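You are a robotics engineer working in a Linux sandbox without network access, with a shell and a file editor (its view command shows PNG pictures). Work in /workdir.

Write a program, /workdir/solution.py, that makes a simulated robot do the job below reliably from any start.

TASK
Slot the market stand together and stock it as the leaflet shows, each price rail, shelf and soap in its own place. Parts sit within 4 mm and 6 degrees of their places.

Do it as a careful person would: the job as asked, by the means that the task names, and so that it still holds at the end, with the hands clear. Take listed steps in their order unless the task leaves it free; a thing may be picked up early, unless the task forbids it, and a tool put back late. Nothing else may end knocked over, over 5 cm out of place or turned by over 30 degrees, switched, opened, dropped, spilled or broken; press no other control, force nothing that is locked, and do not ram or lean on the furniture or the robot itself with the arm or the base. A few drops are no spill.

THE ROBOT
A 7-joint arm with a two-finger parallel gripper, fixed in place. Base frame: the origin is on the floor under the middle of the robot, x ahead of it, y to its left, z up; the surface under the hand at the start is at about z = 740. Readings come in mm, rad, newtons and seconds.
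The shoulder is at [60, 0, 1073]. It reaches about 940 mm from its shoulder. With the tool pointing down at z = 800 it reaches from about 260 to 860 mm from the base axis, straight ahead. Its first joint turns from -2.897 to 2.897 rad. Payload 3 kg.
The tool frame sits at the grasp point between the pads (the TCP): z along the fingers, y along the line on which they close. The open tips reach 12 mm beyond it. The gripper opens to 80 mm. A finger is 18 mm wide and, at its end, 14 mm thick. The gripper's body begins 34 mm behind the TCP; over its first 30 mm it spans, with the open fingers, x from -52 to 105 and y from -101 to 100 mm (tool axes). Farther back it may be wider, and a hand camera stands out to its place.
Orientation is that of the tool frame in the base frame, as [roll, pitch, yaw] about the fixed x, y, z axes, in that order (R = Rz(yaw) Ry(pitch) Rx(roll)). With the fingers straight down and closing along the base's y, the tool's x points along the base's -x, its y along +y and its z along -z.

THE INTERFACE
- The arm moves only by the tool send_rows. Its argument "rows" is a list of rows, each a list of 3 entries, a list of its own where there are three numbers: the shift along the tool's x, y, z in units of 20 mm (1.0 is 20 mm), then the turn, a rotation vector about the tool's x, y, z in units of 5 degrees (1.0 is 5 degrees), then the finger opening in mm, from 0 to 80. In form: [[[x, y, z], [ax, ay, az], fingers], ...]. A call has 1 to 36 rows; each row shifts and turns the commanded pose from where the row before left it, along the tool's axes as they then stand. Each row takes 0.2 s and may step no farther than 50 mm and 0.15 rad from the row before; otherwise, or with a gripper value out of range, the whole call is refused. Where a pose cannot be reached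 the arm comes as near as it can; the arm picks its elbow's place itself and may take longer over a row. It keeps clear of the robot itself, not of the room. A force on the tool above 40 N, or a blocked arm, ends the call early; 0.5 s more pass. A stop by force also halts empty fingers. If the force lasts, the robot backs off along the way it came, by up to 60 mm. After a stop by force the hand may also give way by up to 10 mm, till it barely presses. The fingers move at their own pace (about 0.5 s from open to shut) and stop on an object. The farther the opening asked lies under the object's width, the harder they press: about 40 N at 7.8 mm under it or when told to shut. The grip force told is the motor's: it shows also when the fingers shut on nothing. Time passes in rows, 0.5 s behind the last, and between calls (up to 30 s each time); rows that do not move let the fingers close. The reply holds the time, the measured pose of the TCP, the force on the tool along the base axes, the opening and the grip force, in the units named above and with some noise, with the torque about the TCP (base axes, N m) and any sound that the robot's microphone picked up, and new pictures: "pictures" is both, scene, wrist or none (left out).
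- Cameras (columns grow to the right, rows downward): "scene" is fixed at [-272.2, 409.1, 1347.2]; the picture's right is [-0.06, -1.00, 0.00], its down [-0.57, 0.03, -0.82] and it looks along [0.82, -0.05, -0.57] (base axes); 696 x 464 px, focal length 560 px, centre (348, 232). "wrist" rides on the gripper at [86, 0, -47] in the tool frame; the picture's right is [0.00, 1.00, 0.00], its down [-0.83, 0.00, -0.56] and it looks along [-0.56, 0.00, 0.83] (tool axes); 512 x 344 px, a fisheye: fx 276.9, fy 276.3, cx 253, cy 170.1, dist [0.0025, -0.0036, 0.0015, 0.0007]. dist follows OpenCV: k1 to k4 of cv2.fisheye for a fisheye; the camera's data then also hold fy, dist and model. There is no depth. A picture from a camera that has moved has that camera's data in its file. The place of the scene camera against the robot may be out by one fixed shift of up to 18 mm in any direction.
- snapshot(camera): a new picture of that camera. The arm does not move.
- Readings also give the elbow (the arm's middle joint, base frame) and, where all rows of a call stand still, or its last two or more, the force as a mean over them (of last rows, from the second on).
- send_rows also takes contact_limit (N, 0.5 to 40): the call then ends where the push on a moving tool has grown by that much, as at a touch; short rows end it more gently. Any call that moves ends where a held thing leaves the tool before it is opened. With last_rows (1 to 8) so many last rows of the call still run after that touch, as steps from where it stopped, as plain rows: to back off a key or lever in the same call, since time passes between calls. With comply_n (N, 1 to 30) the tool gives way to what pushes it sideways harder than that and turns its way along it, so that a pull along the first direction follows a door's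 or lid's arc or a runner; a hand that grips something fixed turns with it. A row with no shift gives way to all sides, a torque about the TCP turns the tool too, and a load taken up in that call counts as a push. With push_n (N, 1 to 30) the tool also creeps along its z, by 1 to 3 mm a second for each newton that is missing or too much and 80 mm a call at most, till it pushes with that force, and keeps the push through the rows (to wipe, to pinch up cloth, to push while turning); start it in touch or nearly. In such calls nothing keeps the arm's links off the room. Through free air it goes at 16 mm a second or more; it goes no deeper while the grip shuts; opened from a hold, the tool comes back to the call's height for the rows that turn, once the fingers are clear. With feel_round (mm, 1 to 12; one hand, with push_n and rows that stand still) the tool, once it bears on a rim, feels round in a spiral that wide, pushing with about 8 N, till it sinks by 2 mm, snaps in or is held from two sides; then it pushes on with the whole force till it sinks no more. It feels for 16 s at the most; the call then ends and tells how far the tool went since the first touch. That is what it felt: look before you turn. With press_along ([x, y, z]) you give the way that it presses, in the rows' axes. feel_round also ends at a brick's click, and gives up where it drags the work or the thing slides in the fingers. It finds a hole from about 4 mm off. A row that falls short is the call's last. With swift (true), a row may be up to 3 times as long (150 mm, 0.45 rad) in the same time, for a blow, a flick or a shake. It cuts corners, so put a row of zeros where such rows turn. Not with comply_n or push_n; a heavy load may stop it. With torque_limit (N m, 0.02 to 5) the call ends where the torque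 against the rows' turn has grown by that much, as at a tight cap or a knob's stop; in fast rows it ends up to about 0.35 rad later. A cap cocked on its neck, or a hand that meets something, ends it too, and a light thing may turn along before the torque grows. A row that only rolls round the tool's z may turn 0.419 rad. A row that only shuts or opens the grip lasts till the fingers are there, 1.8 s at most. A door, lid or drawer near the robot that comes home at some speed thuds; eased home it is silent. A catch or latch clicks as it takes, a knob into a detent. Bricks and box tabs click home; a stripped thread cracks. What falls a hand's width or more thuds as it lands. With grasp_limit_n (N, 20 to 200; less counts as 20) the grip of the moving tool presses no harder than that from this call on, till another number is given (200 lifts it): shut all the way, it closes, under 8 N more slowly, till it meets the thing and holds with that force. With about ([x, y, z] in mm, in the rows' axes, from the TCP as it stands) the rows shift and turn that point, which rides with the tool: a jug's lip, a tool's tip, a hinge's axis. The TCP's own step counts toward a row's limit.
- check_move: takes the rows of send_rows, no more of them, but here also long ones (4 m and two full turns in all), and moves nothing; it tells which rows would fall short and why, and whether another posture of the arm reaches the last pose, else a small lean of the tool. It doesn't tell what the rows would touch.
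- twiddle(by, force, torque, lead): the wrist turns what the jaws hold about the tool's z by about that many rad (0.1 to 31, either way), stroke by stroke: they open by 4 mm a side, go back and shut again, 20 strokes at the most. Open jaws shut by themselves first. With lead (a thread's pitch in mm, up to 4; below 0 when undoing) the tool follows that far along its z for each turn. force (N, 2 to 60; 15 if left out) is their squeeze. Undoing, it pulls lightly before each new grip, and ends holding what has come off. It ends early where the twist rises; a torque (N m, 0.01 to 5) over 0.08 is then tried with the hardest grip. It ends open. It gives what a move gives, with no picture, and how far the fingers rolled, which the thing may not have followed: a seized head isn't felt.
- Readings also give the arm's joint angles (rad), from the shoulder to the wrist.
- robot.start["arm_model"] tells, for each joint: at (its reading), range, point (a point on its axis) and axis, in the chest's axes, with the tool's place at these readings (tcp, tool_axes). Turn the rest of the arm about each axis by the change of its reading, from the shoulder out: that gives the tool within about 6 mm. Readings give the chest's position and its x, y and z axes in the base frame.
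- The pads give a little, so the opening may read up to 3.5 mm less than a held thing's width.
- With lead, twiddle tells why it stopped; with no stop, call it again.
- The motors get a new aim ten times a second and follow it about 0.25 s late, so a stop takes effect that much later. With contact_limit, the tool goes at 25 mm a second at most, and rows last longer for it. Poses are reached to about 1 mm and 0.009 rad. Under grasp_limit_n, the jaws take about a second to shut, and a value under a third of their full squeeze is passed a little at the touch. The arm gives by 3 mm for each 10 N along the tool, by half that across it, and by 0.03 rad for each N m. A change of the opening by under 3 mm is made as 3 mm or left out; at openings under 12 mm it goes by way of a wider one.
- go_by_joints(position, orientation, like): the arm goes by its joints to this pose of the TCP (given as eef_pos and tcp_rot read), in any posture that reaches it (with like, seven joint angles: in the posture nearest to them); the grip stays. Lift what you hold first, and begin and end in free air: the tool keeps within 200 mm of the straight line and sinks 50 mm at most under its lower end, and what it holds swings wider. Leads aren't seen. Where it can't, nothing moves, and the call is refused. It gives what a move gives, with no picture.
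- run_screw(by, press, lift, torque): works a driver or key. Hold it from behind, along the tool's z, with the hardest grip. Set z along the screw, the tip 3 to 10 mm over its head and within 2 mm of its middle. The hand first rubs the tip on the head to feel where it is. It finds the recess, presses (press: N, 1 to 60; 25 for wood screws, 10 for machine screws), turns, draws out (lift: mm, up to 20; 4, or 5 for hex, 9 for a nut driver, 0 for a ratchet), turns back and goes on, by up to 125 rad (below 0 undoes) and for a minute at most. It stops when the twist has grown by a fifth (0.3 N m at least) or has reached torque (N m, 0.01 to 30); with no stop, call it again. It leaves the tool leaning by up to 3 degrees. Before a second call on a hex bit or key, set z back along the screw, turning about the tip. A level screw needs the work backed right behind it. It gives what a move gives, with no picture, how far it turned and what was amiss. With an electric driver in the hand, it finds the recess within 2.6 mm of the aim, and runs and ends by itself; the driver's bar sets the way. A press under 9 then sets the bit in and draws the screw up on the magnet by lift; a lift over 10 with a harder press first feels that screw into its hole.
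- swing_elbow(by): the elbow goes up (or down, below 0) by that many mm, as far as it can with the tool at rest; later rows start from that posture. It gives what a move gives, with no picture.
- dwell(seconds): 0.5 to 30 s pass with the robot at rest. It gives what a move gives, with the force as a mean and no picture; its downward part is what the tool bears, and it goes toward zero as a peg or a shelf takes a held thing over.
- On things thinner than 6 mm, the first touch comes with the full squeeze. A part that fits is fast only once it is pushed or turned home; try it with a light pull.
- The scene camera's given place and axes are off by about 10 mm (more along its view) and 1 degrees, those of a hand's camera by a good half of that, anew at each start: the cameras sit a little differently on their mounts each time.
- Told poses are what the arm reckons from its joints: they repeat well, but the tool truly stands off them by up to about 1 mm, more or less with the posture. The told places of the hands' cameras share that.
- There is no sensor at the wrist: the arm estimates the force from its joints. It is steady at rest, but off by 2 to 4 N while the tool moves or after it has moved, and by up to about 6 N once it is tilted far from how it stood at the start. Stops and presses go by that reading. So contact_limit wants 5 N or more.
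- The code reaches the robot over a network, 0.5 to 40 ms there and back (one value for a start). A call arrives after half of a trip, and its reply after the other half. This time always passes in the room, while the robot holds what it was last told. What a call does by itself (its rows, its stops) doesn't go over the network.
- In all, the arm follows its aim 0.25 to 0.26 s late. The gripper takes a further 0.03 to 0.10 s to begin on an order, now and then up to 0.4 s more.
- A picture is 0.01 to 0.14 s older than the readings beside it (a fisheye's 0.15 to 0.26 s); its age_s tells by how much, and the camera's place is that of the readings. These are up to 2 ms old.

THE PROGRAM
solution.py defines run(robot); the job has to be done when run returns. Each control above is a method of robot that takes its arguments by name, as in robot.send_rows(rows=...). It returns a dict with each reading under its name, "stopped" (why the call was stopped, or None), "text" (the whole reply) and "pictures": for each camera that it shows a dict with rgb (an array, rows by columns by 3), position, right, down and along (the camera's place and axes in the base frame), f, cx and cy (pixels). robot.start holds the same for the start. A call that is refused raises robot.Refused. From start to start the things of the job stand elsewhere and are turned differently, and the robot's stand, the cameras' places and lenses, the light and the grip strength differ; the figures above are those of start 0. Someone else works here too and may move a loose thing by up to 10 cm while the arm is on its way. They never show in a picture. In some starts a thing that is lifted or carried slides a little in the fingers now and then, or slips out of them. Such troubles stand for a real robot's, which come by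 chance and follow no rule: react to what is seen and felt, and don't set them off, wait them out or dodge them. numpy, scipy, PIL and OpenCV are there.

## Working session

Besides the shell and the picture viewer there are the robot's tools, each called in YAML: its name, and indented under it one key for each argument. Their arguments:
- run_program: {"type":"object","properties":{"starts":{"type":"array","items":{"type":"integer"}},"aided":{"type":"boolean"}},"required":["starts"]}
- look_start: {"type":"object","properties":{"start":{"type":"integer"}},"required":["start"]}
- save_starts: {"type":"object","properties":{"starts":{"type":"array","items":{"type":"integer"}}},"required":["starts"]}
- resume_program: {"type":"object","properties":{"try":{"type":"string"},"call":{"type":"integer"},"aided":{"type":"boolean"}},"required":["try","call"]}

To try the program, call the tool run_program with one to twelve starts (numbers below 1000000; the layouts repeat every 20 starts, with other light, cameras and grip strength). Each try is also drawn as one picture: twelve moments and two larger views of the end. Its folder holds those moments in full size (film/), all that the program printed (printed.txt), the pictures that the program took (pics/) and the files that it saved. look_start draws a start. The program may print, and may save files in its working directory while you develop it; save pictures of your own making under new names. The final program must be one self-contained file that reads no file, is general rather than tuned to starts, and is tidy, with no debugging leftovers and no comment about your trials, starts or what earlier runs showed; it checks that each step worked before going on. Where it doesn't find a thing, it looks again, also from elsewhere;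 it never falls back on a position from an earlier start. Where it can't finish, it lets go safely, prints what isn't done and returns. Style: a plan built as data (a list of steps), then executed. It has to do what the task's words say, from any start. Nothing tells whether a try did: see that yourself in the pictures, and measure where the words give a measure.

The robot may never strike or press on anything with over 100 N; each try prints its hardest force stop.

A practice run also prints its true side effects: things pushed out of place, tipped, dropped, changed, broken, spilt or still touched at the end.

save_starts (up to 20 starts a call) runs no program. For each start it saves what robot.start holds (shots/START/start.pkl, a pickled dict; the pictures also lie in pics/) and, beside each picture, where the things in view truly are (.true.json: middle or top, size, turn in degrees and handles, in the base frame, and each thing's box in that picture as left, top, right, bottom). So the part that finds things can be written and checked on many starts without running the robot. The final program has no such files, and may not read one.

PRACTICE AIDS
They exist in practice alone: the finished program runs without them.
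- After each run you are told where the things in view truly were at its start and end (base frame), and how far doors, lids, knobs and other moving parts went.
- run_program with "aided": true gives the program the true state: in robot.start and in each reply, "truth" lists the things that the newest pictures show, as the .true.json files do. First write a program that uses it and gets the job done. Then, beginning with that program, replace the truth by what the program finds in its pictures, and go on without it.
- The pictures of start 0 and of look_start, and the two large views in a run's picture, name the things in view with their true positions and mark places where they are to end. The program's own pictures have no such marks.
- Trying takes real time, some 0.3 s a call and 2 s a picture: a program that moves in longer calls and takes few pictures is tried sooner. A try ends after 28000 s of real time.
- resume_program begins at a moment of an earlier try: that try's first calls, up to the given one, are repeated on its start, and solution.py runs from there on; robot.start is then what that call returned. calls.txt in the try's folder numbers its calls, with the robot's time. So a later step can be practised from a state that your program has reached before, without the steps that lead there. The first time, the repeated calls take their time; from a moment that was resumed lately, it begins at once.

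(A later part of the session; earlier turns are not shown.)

```bash
cd /workdir; wc -l src/*; cut -c1-210 runs/007_start5/trace.txt | sed -n '20,150p'
```

```text
   95 src/a_geometry.py
  288 src/b_shapes.py
  209 src/c_camera.py
  120 src/d_search.py
   96 src/e_arm.py
  224 src/f_bench.py
  125 src/g_grips.py
  306 src/h_job.py
 1463 total
[29 47s]  fit#15 base  [v1] share 1.00 n 292 moved [ 0.26 -0.11 -0.1   0.03 -0.02  0.  ] sd [0.16 0.18 0.39 0.16 0.18 0.1 ]
[29 47s]  fit#16 base  [v2] share 0.98 n 376 moved [0.13 0.04 0.32 0.03 0.11 0.04] sd [0.27 0.27 0.53 0.14 0.15 0.09]
[29 47s]  fit#17 base  [v3] share 1.00 n 271 moved [-0.13  0.03 -0.32  0.03  0.03 -0.01] sd [0.12 0.11 0.23 0.17 0.12 0.07]
[29 47s]  fit#18 base  [v4] share 1.00 n 362 moved [-0.04  0.    0.02 -0.02  0.03  0.03] sd [0.15 0.14 0.19 0.09 0.15 0.08]
[29 47s]  fit#19 base  [v5] share 0.99 n 268 moved [-0.34 -0.15  0.12 -0.02 -0.15 -0.05] sd [0.15 0.12 0.24 0.18 0.13 0.07]
[29 47s]  fit#20 base  [v6] share 1.00 n 250 moved [ 0.12 -0.1  -0.11  0.02  0.02  0.03] sd [0.16 0.11 0.23 0.14 0.17 0.08]
[29 47s]  find_kit [v0,v1,v2,v3,v4,v5,v6]
[29 47s]  -> survey [v0,v1,v2,v3,v4,v5,v6]
[29 47s] read_leaflet [v0,v1,v2,v3,v4,v5,v6]
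[29 47s]  -> read_leaflet [[tin,soap,candle],[green,pink,blue]]
[29 47s] place_base
[29 47s] attempt panel
[29 47s]  take panel grip[  0.  39. 128.   0. -28.  90.] [705.  281.7 743.8   0.   -0.1 -47.5]
[31 68s]   grip (80,) -> 80.1 0.0 F [2.3, -2.0, -0.1]
[34 71s]   fit#21 panel  [v7] share 0.91 n 167 moved [-0.38  0.06  0.41  0.11  0.02 -0.1 ] sd [0.29 0.65 0.3  0.22 0.16 0.18]
[34 71s]   find_again panel
[37 75s]    fit#22 panel  [v8] share 0.51 n 35 moved [-2.23  5.33  0.01 -0.02 -0.04 -1.02] sd [0.68 0.73 0.49 0.29 0.29 0.39]
[37 75s]    fit#23 panel  [v8] share 0.60 n 157 moved [ 0.6   1.82  0.11 -0.03  0.15  0.07] sd [0.33 0.67 0.48 0.28 0.16 0.15]
[37 75s]    fit#24 panel  [v8] share 0.61 n 179 moved [ 1.81 -2.14  0.01 -0.06 -0.05 -1.28] sd [0.28 0.72 0.5  0.2  0.16 0.18]
[37 75s]    fit#25 panel  [v8] share 0.50 n 130 moved [ 0.32 -2.21  0.04  0.04  0.02  0.71] sd [0.47 0.9  0.5  0.22 0.25 0.25]
[37 75s]    fit#26 panel  [v8] share 0.25 n 29 moved [ 2.19 -0.23 -0.01  0.03 -0.09  2.09] sd [0.7  1.43 0.5  0.29 0.26 0.37]
[37 75s]    fit#27 panel  [v8] share 0.42 n 131 moved [-0.36  2.02 -0.05 -0.02 -0.06 -0.97] sd [0.33 0.63 0.5  0.29 0.19 0.15]
[37 75s] PRINT panel: the panel has been moved
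[38 75s] !! None | out of reach, approached as far as the arm can: row 2 (row 2: the arm is stretched; short by 11.0 mm and 0.0 rad)
[38 76s] attempt panel
[38 76s]  take panel grip[  0.  39. 128.   0. -28.  90.] [740.2 243.3 744.    0.   -0.1 -47.5]
[40 78s]   grip (80,) -> 80.1 0.1 F [0.9, -1.8, 0.3]
[43 82s]   fit#28 panel  [v9] share 0.91 n 160 moved [-0.38 -0.43  0.2   0.    0.05 -0.11] sd [0.2  0.62 0.29 0.21 0.08 0.1 ]
[43 82s]   find_again panel
[46 85s]    fit#29 panel  [v10] share 0.88 n 290 moved [-0.69 -0.14  0.11 -0.   -0.02 -0.59] sd [0.29 0.49 0.4  0.26 0.15 0.12]
[46 85s]    fit#30 panel  [v10] share 0.52 n 120 moved [-0.05 -1.    0.02 -0.09  0.11  0.67] sd [0.33 1.21 0.5  0.22 0.16 0.17]
[46 85s]    fit#31 panel  [v10] share 0.52 n 126 moved [-5.38 -8.85  0.05  0.12  0.17 -2.57] sd [0.3  0.94 0.5  0.21 0.18 0.18]
[46 85s]    fit#32 panel  [v10] share 0.82 n 101 moved [-1.88 -1.45  0.05 -0.22  0.08 -1.11] sd [0.54 0.85 0.49 0.25 0.26 0.37]
[46 85s]    fit#33 panel  [v10] share 0.94 n 120 moved [ 0.48  0.84 -0.03 -0.01  0.13 -0.33] sd [1.19 1.54 0.5  0.3  0.13 0.71]
[46 85s]    fit#34 panel  [v10] share 0.84 n 163 moved [-0.62  1.11 -0.03  0.1   0.21  1.19] sd [0.35 0.96 0.5  0.25 0.19 0.17]
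[46 85s] PRINT panel: the panel has been moved
[47 87s] attempt panel
[47 87s]  take panel grip[  0.  39. 128.   0. -28.  90.] [739.4 243.1 744.6   0.    0.  -47.5]
[49 89s]   grip (80,) -> 80.1 0.1 F [0.9, -3.2, 1.4]
[52 92s]   fit#35 panel  [v11] share 0.84 n 149 moved [-0.45 -0.31 -0.23 -0.24  0.08 -0.13] sd [0.21 0.67 0.31 0.24 0.08 0.1 ]
[52 92s]   find_again panel
[55 95s]    fit#36 panel  [v12] share 0.92 n 305 moved [-1.2  -1.96  0.    0.06  0.01 -0.82] sd [0.29 0.47 0.4  0.25 0.15 0.12]
[55 95s]    fit#37 panel  [v12] share 0.61 n 139 moved [ 4.59 -4.62  0.01 -0.21  0.07  1.37] sd [0.34 1.21 0.5  0.22 0.16 0.18]
[55 95s]    fit#38 panel  [v12] share 0.97 n 155 moved [ 0.2  -4.74  0.01  0.02  0.13 -0.67] sd [0.39 1.56 0.5  0.3  0.22 0.23]
[55 95s]    fit#39 panel  [v12] share 0.78 n 87 moved [-1.41  1.45 -0.13  0.06  0.01 -1.16] sd [0.57 0.57 0.49 0.18 0.28 0.41]
[55 95s]    fit#40 panel  [v12] share 0.46 n 108 moved [ 2.64 -1.18  0.    0.28  0.25  1.76] sd [0.46 0.95 0.5  0.21 0.21 0.24]
[55 95s]    fit#41 panel  [v12] share 0.70 n 87 moved [-2.09  0.5  -0.06  0.07  0.14 -0.66] sd [0.56 0.95 0.5  0.26 0.28 0.39]
[55 95s] PRINT panel: the panel has been moved
[56 97s] attempt panel
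[56 97s]  take panel grip[  0.  39. 128.   0. -28.  90.] [740.1 243.6 744.5   0.    0.  -47.5]
[58 99s]   grip (80,) -> 80.1 0.1 F [0.3, -1.8, 1.0]
[61 102s]   fit#42 panel  [v13] share 0.87 n 153 moved [-0.56 -1.18  0.06 -0.08  0.11  0.  ] sd [0.2  0.64 0.32 0.25 0.08 0.1 ]
[63 104s]   grip (26,) -> 26.4 0.1 F [1.6, -1.4, 1.2]
[66 106s]   fit#43 panel  [v14] share 0.88 n 151 moved [-0.02  0.49  0.43  0.09  0.07  0.04] sd [0.16 0.6  0.18 0.26 0.08 0.06]
[71 112s]   feel free start-goal [ 0.03  0.05 23.2 ] end-goal [ 0.23  0.05 -0.1 ] rot 0.34 F [1.0, -0.6, 0.4] M [-0.07, 0.25, 0.19]
[77 118s]   grip (0, 200.0) -> 5.9 35.9 F [0.6, -1.6, 1.4]
[78 120s]  insert panel grip[  0.  39. 128.   0. -28.  90.]
[81 127s]   fit#44 panel HELD [v15] share 0.77 n 109 moved [-0.11  0.3  -0.12 -0.34 -0.01 -0.2 ] sd [0.1  0.23 0.2  0.41 0.07 0.07]
[81 127s]   fit#45 stand  [v15] share 1.00 n 119 moved [-0.36  0.24  0.06  0.    0.   -0.03] sd [0.23 0.3  0.27 0.1  0.09 0.16]
[88 133s]   fit#46 panel HELD [v16] share 0.78 n 108 moved [ 0.16  0.37 -0.11 -0.3   0.04  0.04] sd [0.1  0.22 0.17 0.37 0.07 0.07]
[88 133s]   fit#47 stand  [v16] share 1.00 n 115 moved [ 0.08  0.51 -0.09 -0.    0.03 -0.04] sd [0.17 0.37 0.29 0.1  0.08 0.13]
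[93 139s]   feel TOUCH start-goal [ 0.38  0.83 21.02] end-goal [-0.22 -0.07 16.82] rot 0.38 F [1.5, -0.7, 0.3] M [-0.05, 0.27, 0.04]
[100 144s]   fit#48 panel HELD [v17] share 0.78 n 108 moved [ 0.01 -0.01  0.22 -0.02  0.01 -0.05] sd [0.1  0.23 0.19 0.38 0.07 0.07]
[100 144s]   fit#49 stand  [v17] share 1.00 n 116 moved [ 0.14  0.48  0.02  0.    0.02 -0.06] sd [0.17 0.36 0.28 0.1  0.08 0.13]
[105 150s]   feel TOUCH start-goal [-0.35 -0.46 22.16] end-goal [-0.75 -0.86 16.16] rot 0.13 F [1.4, -1.5, 0.6] M [0.11, 0.49, 0.18]
[112 156s]   fit#50 panel HELD [v18] share 0.77 n 107 moved [-0.04 -0.53 -0.11  0.08  0.05  0.1 ] sd [0.1  0.22 0.21 0.37 0.07 0.07]
[112 156s]   fit#51 stand  [v18] share 1.00 n 115 moved [ 0.14  0.22  0.05  0.    0.02 -0.06] sd [0.17 0.37 0.29 0.1  0.08 0.13]
[117 162s]   feel TOUCH start-goal [ 0.7   0.09 21.9 ] end-goal [ 0.2   0.59 18.6 ] rot 0.3 F [0.6, -2.5, 2.0] M [-0.2, 0.35, 0.26]
[124 167s]   fit#52 panel HELD [v19] share 0.78 n 108 moved [ 0.12  0.27  0.07  0.07 -0.05 -0.  ] sd [0.1  0.23 0.2  0.39 0.07 0.07]
[124 167s]   fit#53 stand  [v19] share 1.00 n 116 moved [ 0.02  0.48 -0.03  0.    0.03 -0.05] sd [0.17 0.36 0.28 0.1  0.08 0.13]
[129 175s]   feel TOUCH start-goal [-0.27  0.13 21.84] end-goal [0.33 0.23 4.34] rot 0.29 F [0.2, -0.4, 0.5] M [-0.25, 0.11, -0.01]
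[130 176s]  let_go grip[  0.  39. 128.   0. -28.  90.]
[132 178s]   grip (26,) -> 26.0 0.1 F [0.7, 0.2, -0.1]
[135 181s]  grip (80,) -> 79.6 0.1 F [1.5, -2.3, -1.6]
[138 184s]  sits panel v20
[138 184s]   fit#54 stand  [v20] share 0.92 n 610 moved [ 0.04  0.08  0.29 -0.07 -0.03 -0.01] sd [0.1  0.12 0.17 0.07 0.06 0.07]
[138 184s]   fit#55 panel  [v20] share 0.90 n 393 moved [0.15 0.05 1.22 0.19 0.02 0.02] sd [0.32 0.47 0.3  0.29 0.17 0.11]
[138 184s]   -> sits True
[138 184s] attempt panel
[138 184s]  take panel grip[  0.  39. 128.   0. -28.  90.] [715.8 291.4 744.6   0.    0.  -48.6]
[140 187s]   grip (80,) -> 79.6 0.1 F [0.9, -1.2, 0.8]
[143 191s]   fit#56 panel  [v21] share 0.67 n 117 moved [ 0.02 -2.76  0.15  0.12  0.1   1.42] sd [0.26 0.77 0.32 0.25 0.09 0.13]
[143 191s]   find_again panel
[146 194s]    fit#57 panel  [v22] share 0.90 n 285 moved [-1.3  -0.13  0.1   0.02  0.01 -1.1 ] sd [0.29 0.47 0.41 0.25 0.15 0.12]
[146 194s]    fit#58 panel  [v22] share 0.55 n 166 moved [-0.8  -1.48 -0.11  0.12  0.18 -0.82] sd [0.33 0.57 0.47 0.27 0.16 0.14]
[146 194s]    fit#59 panel  [v22] share 0.70 n 167 moved [ 0.81 -2.9  -0.02 -0.07  0.29  0.04] sd [0.36 1.02 0.5  0.21 0.16 0.17]
[146 194s]    fit#60 panel  [v22] share 0.75 n 194 moved [ 2.62 -0.47  0.    0.04 -0.13  0.7 ] sd [0.3  1.14 0.5  0.24 0.17 0.19]
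[146 194s]    fit#61 panel  [v22] share 0.45 n 120 moved [ 1.91  0.35  0.02 -0.01 -0.1   1.14] sd [0.39 1.18 0.5  0.27 0.2  0.21]
[146 194s]    fit#62 panel  [v22] share 0.72 n 169 moved [-2.68  1.6   0.01 -0.02 -0.23 -1.3 ] sd [0.29 1.63 0.5  0.29 0.16 0.16]
[146 194s] PRINT panel: the panel has been moved
[147 195s] attempt panel
[147 195s]  take panel grip[  0.  39. 128.   0. -28.  90.] [704.4 281.8 744.6   0.    0.  -47.5]
[149 197s]   grip (80,) -> 79.6 0.1 F [1.2, -1.1, 1.6]
[152 200s]   fit#63 panel  [v23] share 0.88 n 151 moved [-0.28 -0.55 -0.15 -0.04 -0.01 -0.14] sd [0.2  0.78 0.36 0.24 0.08 0.1 ]
[154 203s]   grip (26,) -> 26.0 0.0 F [2.1, -2.9, 0.6]
[157 205s]   fit#64 panel  [v24] share 0.85 n 147 moved [ 0.11  0.43  0.42  0.09 -0.04  0.06] sd [0.16 0.6  0.19 0.26 0.08 0.06]
[162 211s]   feel free start-goal [-0.78  0.04 24.2 ] end-goal [ 0.72 -0.66  0.1 ] rot 0.3 F [2.0, -0.4, -0.3] M [-0.01, 0.43, 0.14]
[168 217s]   grip (0, 200.0) -> 5.9 35.6 F [1.5, -1.9, 0.3]
[169 219s]  insert panel grip[  0.  39. 128.   0. -28.  90.]
[172 221s]   fit#65 panel HELD [v25] share 0.76 n 107 moved [ 0.09  0.49 -0.28 -0.36  0.04 -0.06] sd [0.1  0.23 0.17 0.33 0.07 0.07]
[172 221s]   fit#66 stand  [v25] share 0.97 n 135 moved [ 0.02 -0.16  0.48  0.04  0.01  0.15] sd [0.42 0.34 0.36 0.08 0.09 0.16]
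[179 227s]   fit#67 panel HELD [v26] share 0.78 n 107 moved [ 0.16  0.03 -0.25 -0.06  0.02  0.04] sd [0.1  0.23 0.17 0.34 0.07 0.07]
[179 227s]   fit#68 stand  [v26] share 1.00 n 81 moved [ 0.46  0.55  0.2   0.01  0.   -0.04] sd [0.2  0.55 0.43 0.1  0.09 0.16]
[184 233s]   feel TOUCH start-goal [-0.23 -0.62 22.18] end-goal [-0.63 -0.62 15.98] rot 0.07 F [2.2, -1.4, 1.5] M [-0.06, 0.52, 0.18]
[191 239s]   fit#69 panel HELD [v27] share 0.78 n 109 moved [ 0.07  0.23  0.28  0.09  0.03 -0.02] sd [0.1  0.23 0.18 0.36 0.07 0.07]
[191 239s]   fit#70 stand  [v27] share 1.00 n 81 moved [ 0.29  0.83  0.27  0.01  0.03 -0.13] sd [0.2  0.55 0.43 0.1  0.09 0.16]
[196 244s]   feel TOUCH start-goal [-0.16  0.17 21.62] end-goal [-0.06  0.37 16.92] rot 0.27 F [2.0, -2.6, 0.6] M [-0.05, 0.22, 0.16]
[203 250s]   fit#71 panel HELD [v28] share 0.78 n 109 moved [-0.3  -0.03 -0.26 -0.04 -0.01 -0.04] sd [0.1  0.22 0.17 0.33 0.07 0.07]
[203 250s]   fit#72 stand  [v28] share 1.00 n 97 moved [ 0.28  0.67  0.22  0.01 -0.    0.02] sd [0.19 0.55 0.43 0.1  0.09 0.14]
[208 256s]   feel TOUCH start-goal [-0.16  0.07 21.76] end-goal [ 0.14  0.17 17.86] rot 0.12 F [0.6, -2.0, 0.9] M [0.06, 0.28, 0.1]
[215 262s]   fit#73 panel HELD [v29] share 0.78 n 109 moved [-0.08  0.07 -0.05  0.08 -0.   -0.06] sd [0.1  0.23 0.17 0.34 0.07 0.07]
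[215 262s]   fit#74 stand  [v29] share 1.00 n 97 moved [ 0.09  0.63  0.2   0.01  0.04 -0.15] sd [0.19 0.55 0.43 0.1  0.09 0.14]
[220 269s]   feel free start-goal [ 0.3   0.92 22.4 ] end-goal [-0.1   0.22  3.9 ] rot 0.06 F [3.1, -0.7, 7.2] M [-0.29, 0.49, 0.23]
[221 270s]  let_go grip[  0.  39. 128.   0. -28.  90.]
[223 272s]   grip (26,) -> 26.0 0.1 F [1.2, -1.7, 0.5]
[226 276s]  grip (80,) -> 79.6 0.1 F [1.2, -1.0, 1.2]
[229 279s]  sits panel v30
[229 279s]   fit#75 stand  [v30] share 0.91 n 876 moved [ 0.26 -0.2   1.23 -0.07  0.03 -0.12] sd [0.1  0.11 0.14 0.06 0.05 0.04]
[229 279s]   fit#76 panel  [v30] share 0.87 n 284 moved [-0.01  1.19  1.27  1.19  0.09 -0.04] sd [0.25 0.63 0.37 0.37 0.14 0.1 ]
[229 279s]   -> sits True
[229 279s] attempt tin rail
[229 279s]  make_way tin rail [474.6 357.  761.5   0.    0.  -46. ]
[229 279s]   set_aside sign [hand,hand]
[229 279s]    take sign grip[ 37.   0.  71.   0.  -0. 180.] [664.3 118.4 744.9   0.4   0.  -52.7]
[231 281s]     grip (80,) -> 79.6 0.1 F [1.5, -2.2, 1.5]
[234 285s]     fit#77 sign  [v31] share 1.00 n 160 moved [-0.65 -0.3   0.13 -0.08  0.   -0.06] sd [1.3  0.34 0.47 0.25 0.29 0.05]
[236 288s]     grip (18,) -> 17.6 0.0 F [0.9, -0.1, 0.7]
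[239 290s]     fit#78 sign  [v32] share 0.94 n 90 moved [ 0.77 -0.37 -0.07  0.17 -0.05 -0.04] sd [2.03 0.2  0.49 0.16 0.29 0.06]
[244 296s]     feel free start-goal [ 0.05 -0.2  23.64] end-goal [ 0.45 -0.2  -0.36] rot 0.35 F [1.6, -1.2, 1.6] M [-0.04, 0.21, 0.1]
[250 301s]     grip (0, 200.0) -> 5.9 36.1 F [0.9, -2.4, 2.5]
[251 303s]    stand_at [ 832.8  153.2  740.5    0.     0.  -120. ] grip[ 37.   0.  71.   0.  -0. 180.]
```

View /workdir/runs/007_start5/film.png

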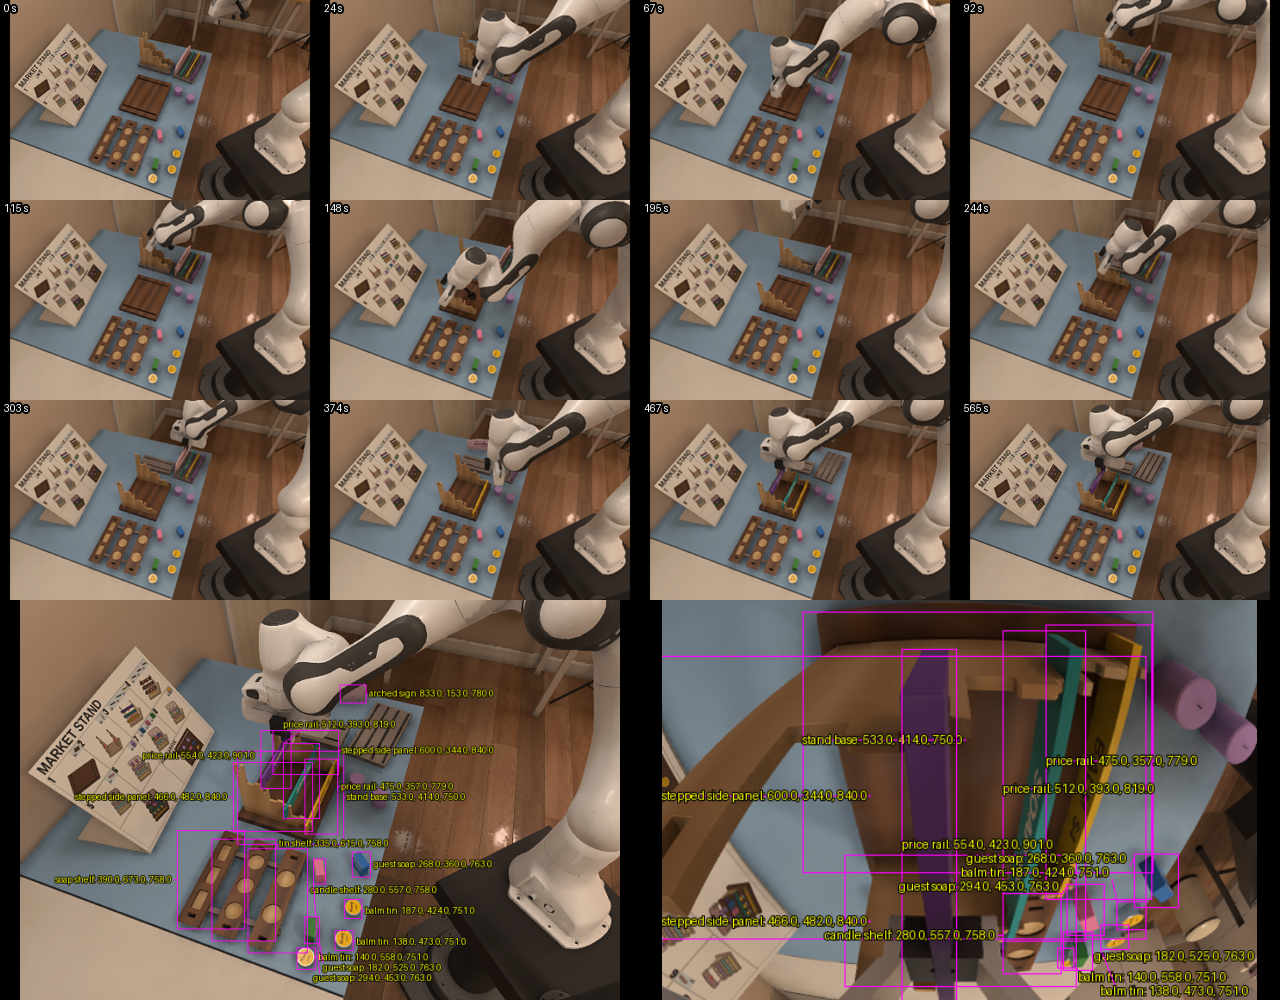

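```bash
cd /workdir && ls -la . src dev && wc -l src/*
```

```text
.:
total 116
drwxr-xr-x  9 agent agent  4096 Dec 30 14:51 .
drwxr-xr-x 22 root  root   4096 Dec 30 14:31 ..
drwxr-xr-x  2 agent agent  4096 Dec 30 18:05 dev
drwxr-xr-x  2 agent agent  4096 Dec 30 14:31 pics
drwxr-xr-x 17 agent agent  4096 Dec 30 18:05 runs
drwxr-xr-x 22 agent agent  4096 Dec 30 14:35 shots
-rw-r--r--  1 agent agent 73760 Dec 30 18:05 solution.py
drwxr-xr-x  2 agent agent  4096 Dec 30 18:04 src
drwxr-xr-x  3 agent agent  4096 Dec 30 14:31 start0
drwxr-xr-x  2 agent agent  4096 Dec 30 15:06 v

dev:
total 1120
drwxr-xr-x 2 agent agent   4096 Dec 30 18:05 .
drwxr-xr-x 9 agent agent   4096 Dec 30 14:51 ..
-rw-r--r-- 1 agent agent  47636 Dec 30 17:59 _sol.py
-rw-r--r-- 1 agent agent    549 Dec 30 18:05 build.py
-rw-r--r-- 1 agent agent    208 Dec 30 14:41 cal0.npy
-rw-r--r-- 1 agent agent 962463 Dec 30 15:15 cols.pkl
-rw-r--r-- 1 agent agent   1511 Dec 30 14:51 core.py
-rw-r--r-- 1 agent agent    814 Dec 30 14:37 e1.py
-rw-r--r-- 1 agent agent   1545 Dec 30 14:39 e2.py
-rw-r--r-- 1 agent agent   1196 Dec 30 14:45 e3.py
-rw-r--r-- 1 agent agent   1069 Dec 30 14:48 e4.py
-rw-r--r-- 1 agent agent   2373 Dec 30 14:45 explib.py
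-rw-r--r-- 1 agent agent   4654 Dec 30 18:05 hook.py
-rw-r--r-- 1 agent agent    604 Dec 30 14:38 mont.py
-rw-r--r-- 1 agent agent    176 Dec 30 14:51 mount0.npy
-rw-r--r-- 1 agent agent    922 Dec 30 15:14 mounts.pkl
-rw-r--r-- 1 agent agent    313 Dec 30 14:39 t1.py
-rw-r--r-- 1 agent agent    825 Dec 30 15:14 t10.py
-rw-r--r-- 1 agent agent    660 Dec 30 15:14 t11.py
-rw-r--r-- 1 agent agent   2172 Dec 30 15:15 t12.py
-rw-r--r-- 1 agent agent   2577 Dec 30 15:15 t13.py
-rw-r--r-- 1 agent agent   1803 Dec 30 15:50 t14.py
-rw-r--r-- 1 agent agent    927 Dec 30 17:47 t15.py
-rw-r--r-- 1 agent agent   1321 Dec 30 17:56 t16.py
-rw-r--r-- 1 agent agent   1386 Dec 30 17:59 t17.py
-rw-r--r-- 1 agent agent   1579 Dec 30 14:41 t2.py
-rw-r--r-- 1 agent agent    290 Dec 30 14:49 t3.py
-rw-r--r-- 1 agent agent   3270 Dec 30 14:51 t4.py
-rw-r--r-- 1 agent agent   1987 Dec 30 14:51 t5.py
-rw-r--r-- 1 agent agent    243 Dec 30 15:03 t6.py
-rw-r--r-- 1 agent agent   1358 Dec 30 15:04 t7.py
-rw-r--r-- 1 agent agent    407 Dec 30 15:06 t8.py
-rw-r--r-- 1 agent agent    233 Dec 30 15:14 t9.py
-rw-r--r-- 1 agent agent   3863 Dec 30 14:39 vis.py

src:
total 88
drwxr-xr-x 2 agent agent  4096 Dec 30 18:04 .
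drwxr-xr-x 9 agent agent  4096 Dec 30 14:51 ..
-rw-r--r-- 1 agent agent  2384 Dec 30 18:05 a_geometry.py
-rw-r--r-- 1 agent agent 13349 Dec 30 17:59 b_shapes.py
-rw-r--r-- 1 agent agent 10215 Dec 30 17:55 c_camera.py
-rw-r--r-- 1 agent agent  6012 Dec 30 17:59 d_search.py
-rw-r--r-- 1 agent agent  3980 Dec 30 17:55 e_arm.py
-rw-r--r-- 1 agent agent 11705 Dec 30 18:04 f_bench.py
-rw-r--r-- 1 agent agent  5862 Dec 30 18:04 g_grips.py
-rw-r--r-- 1 agent agent 15364 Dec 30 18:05 h_job.py
   95 src/a_geometry.py
  288 src/b_shapes.py
  209 src/c_camera.py
  120 src/d_search.py
   96 src/e_arm.py
  224 src/f_bench.py
  125 src/g_grips.py
  306 src/h_job.py
 1463 total
```

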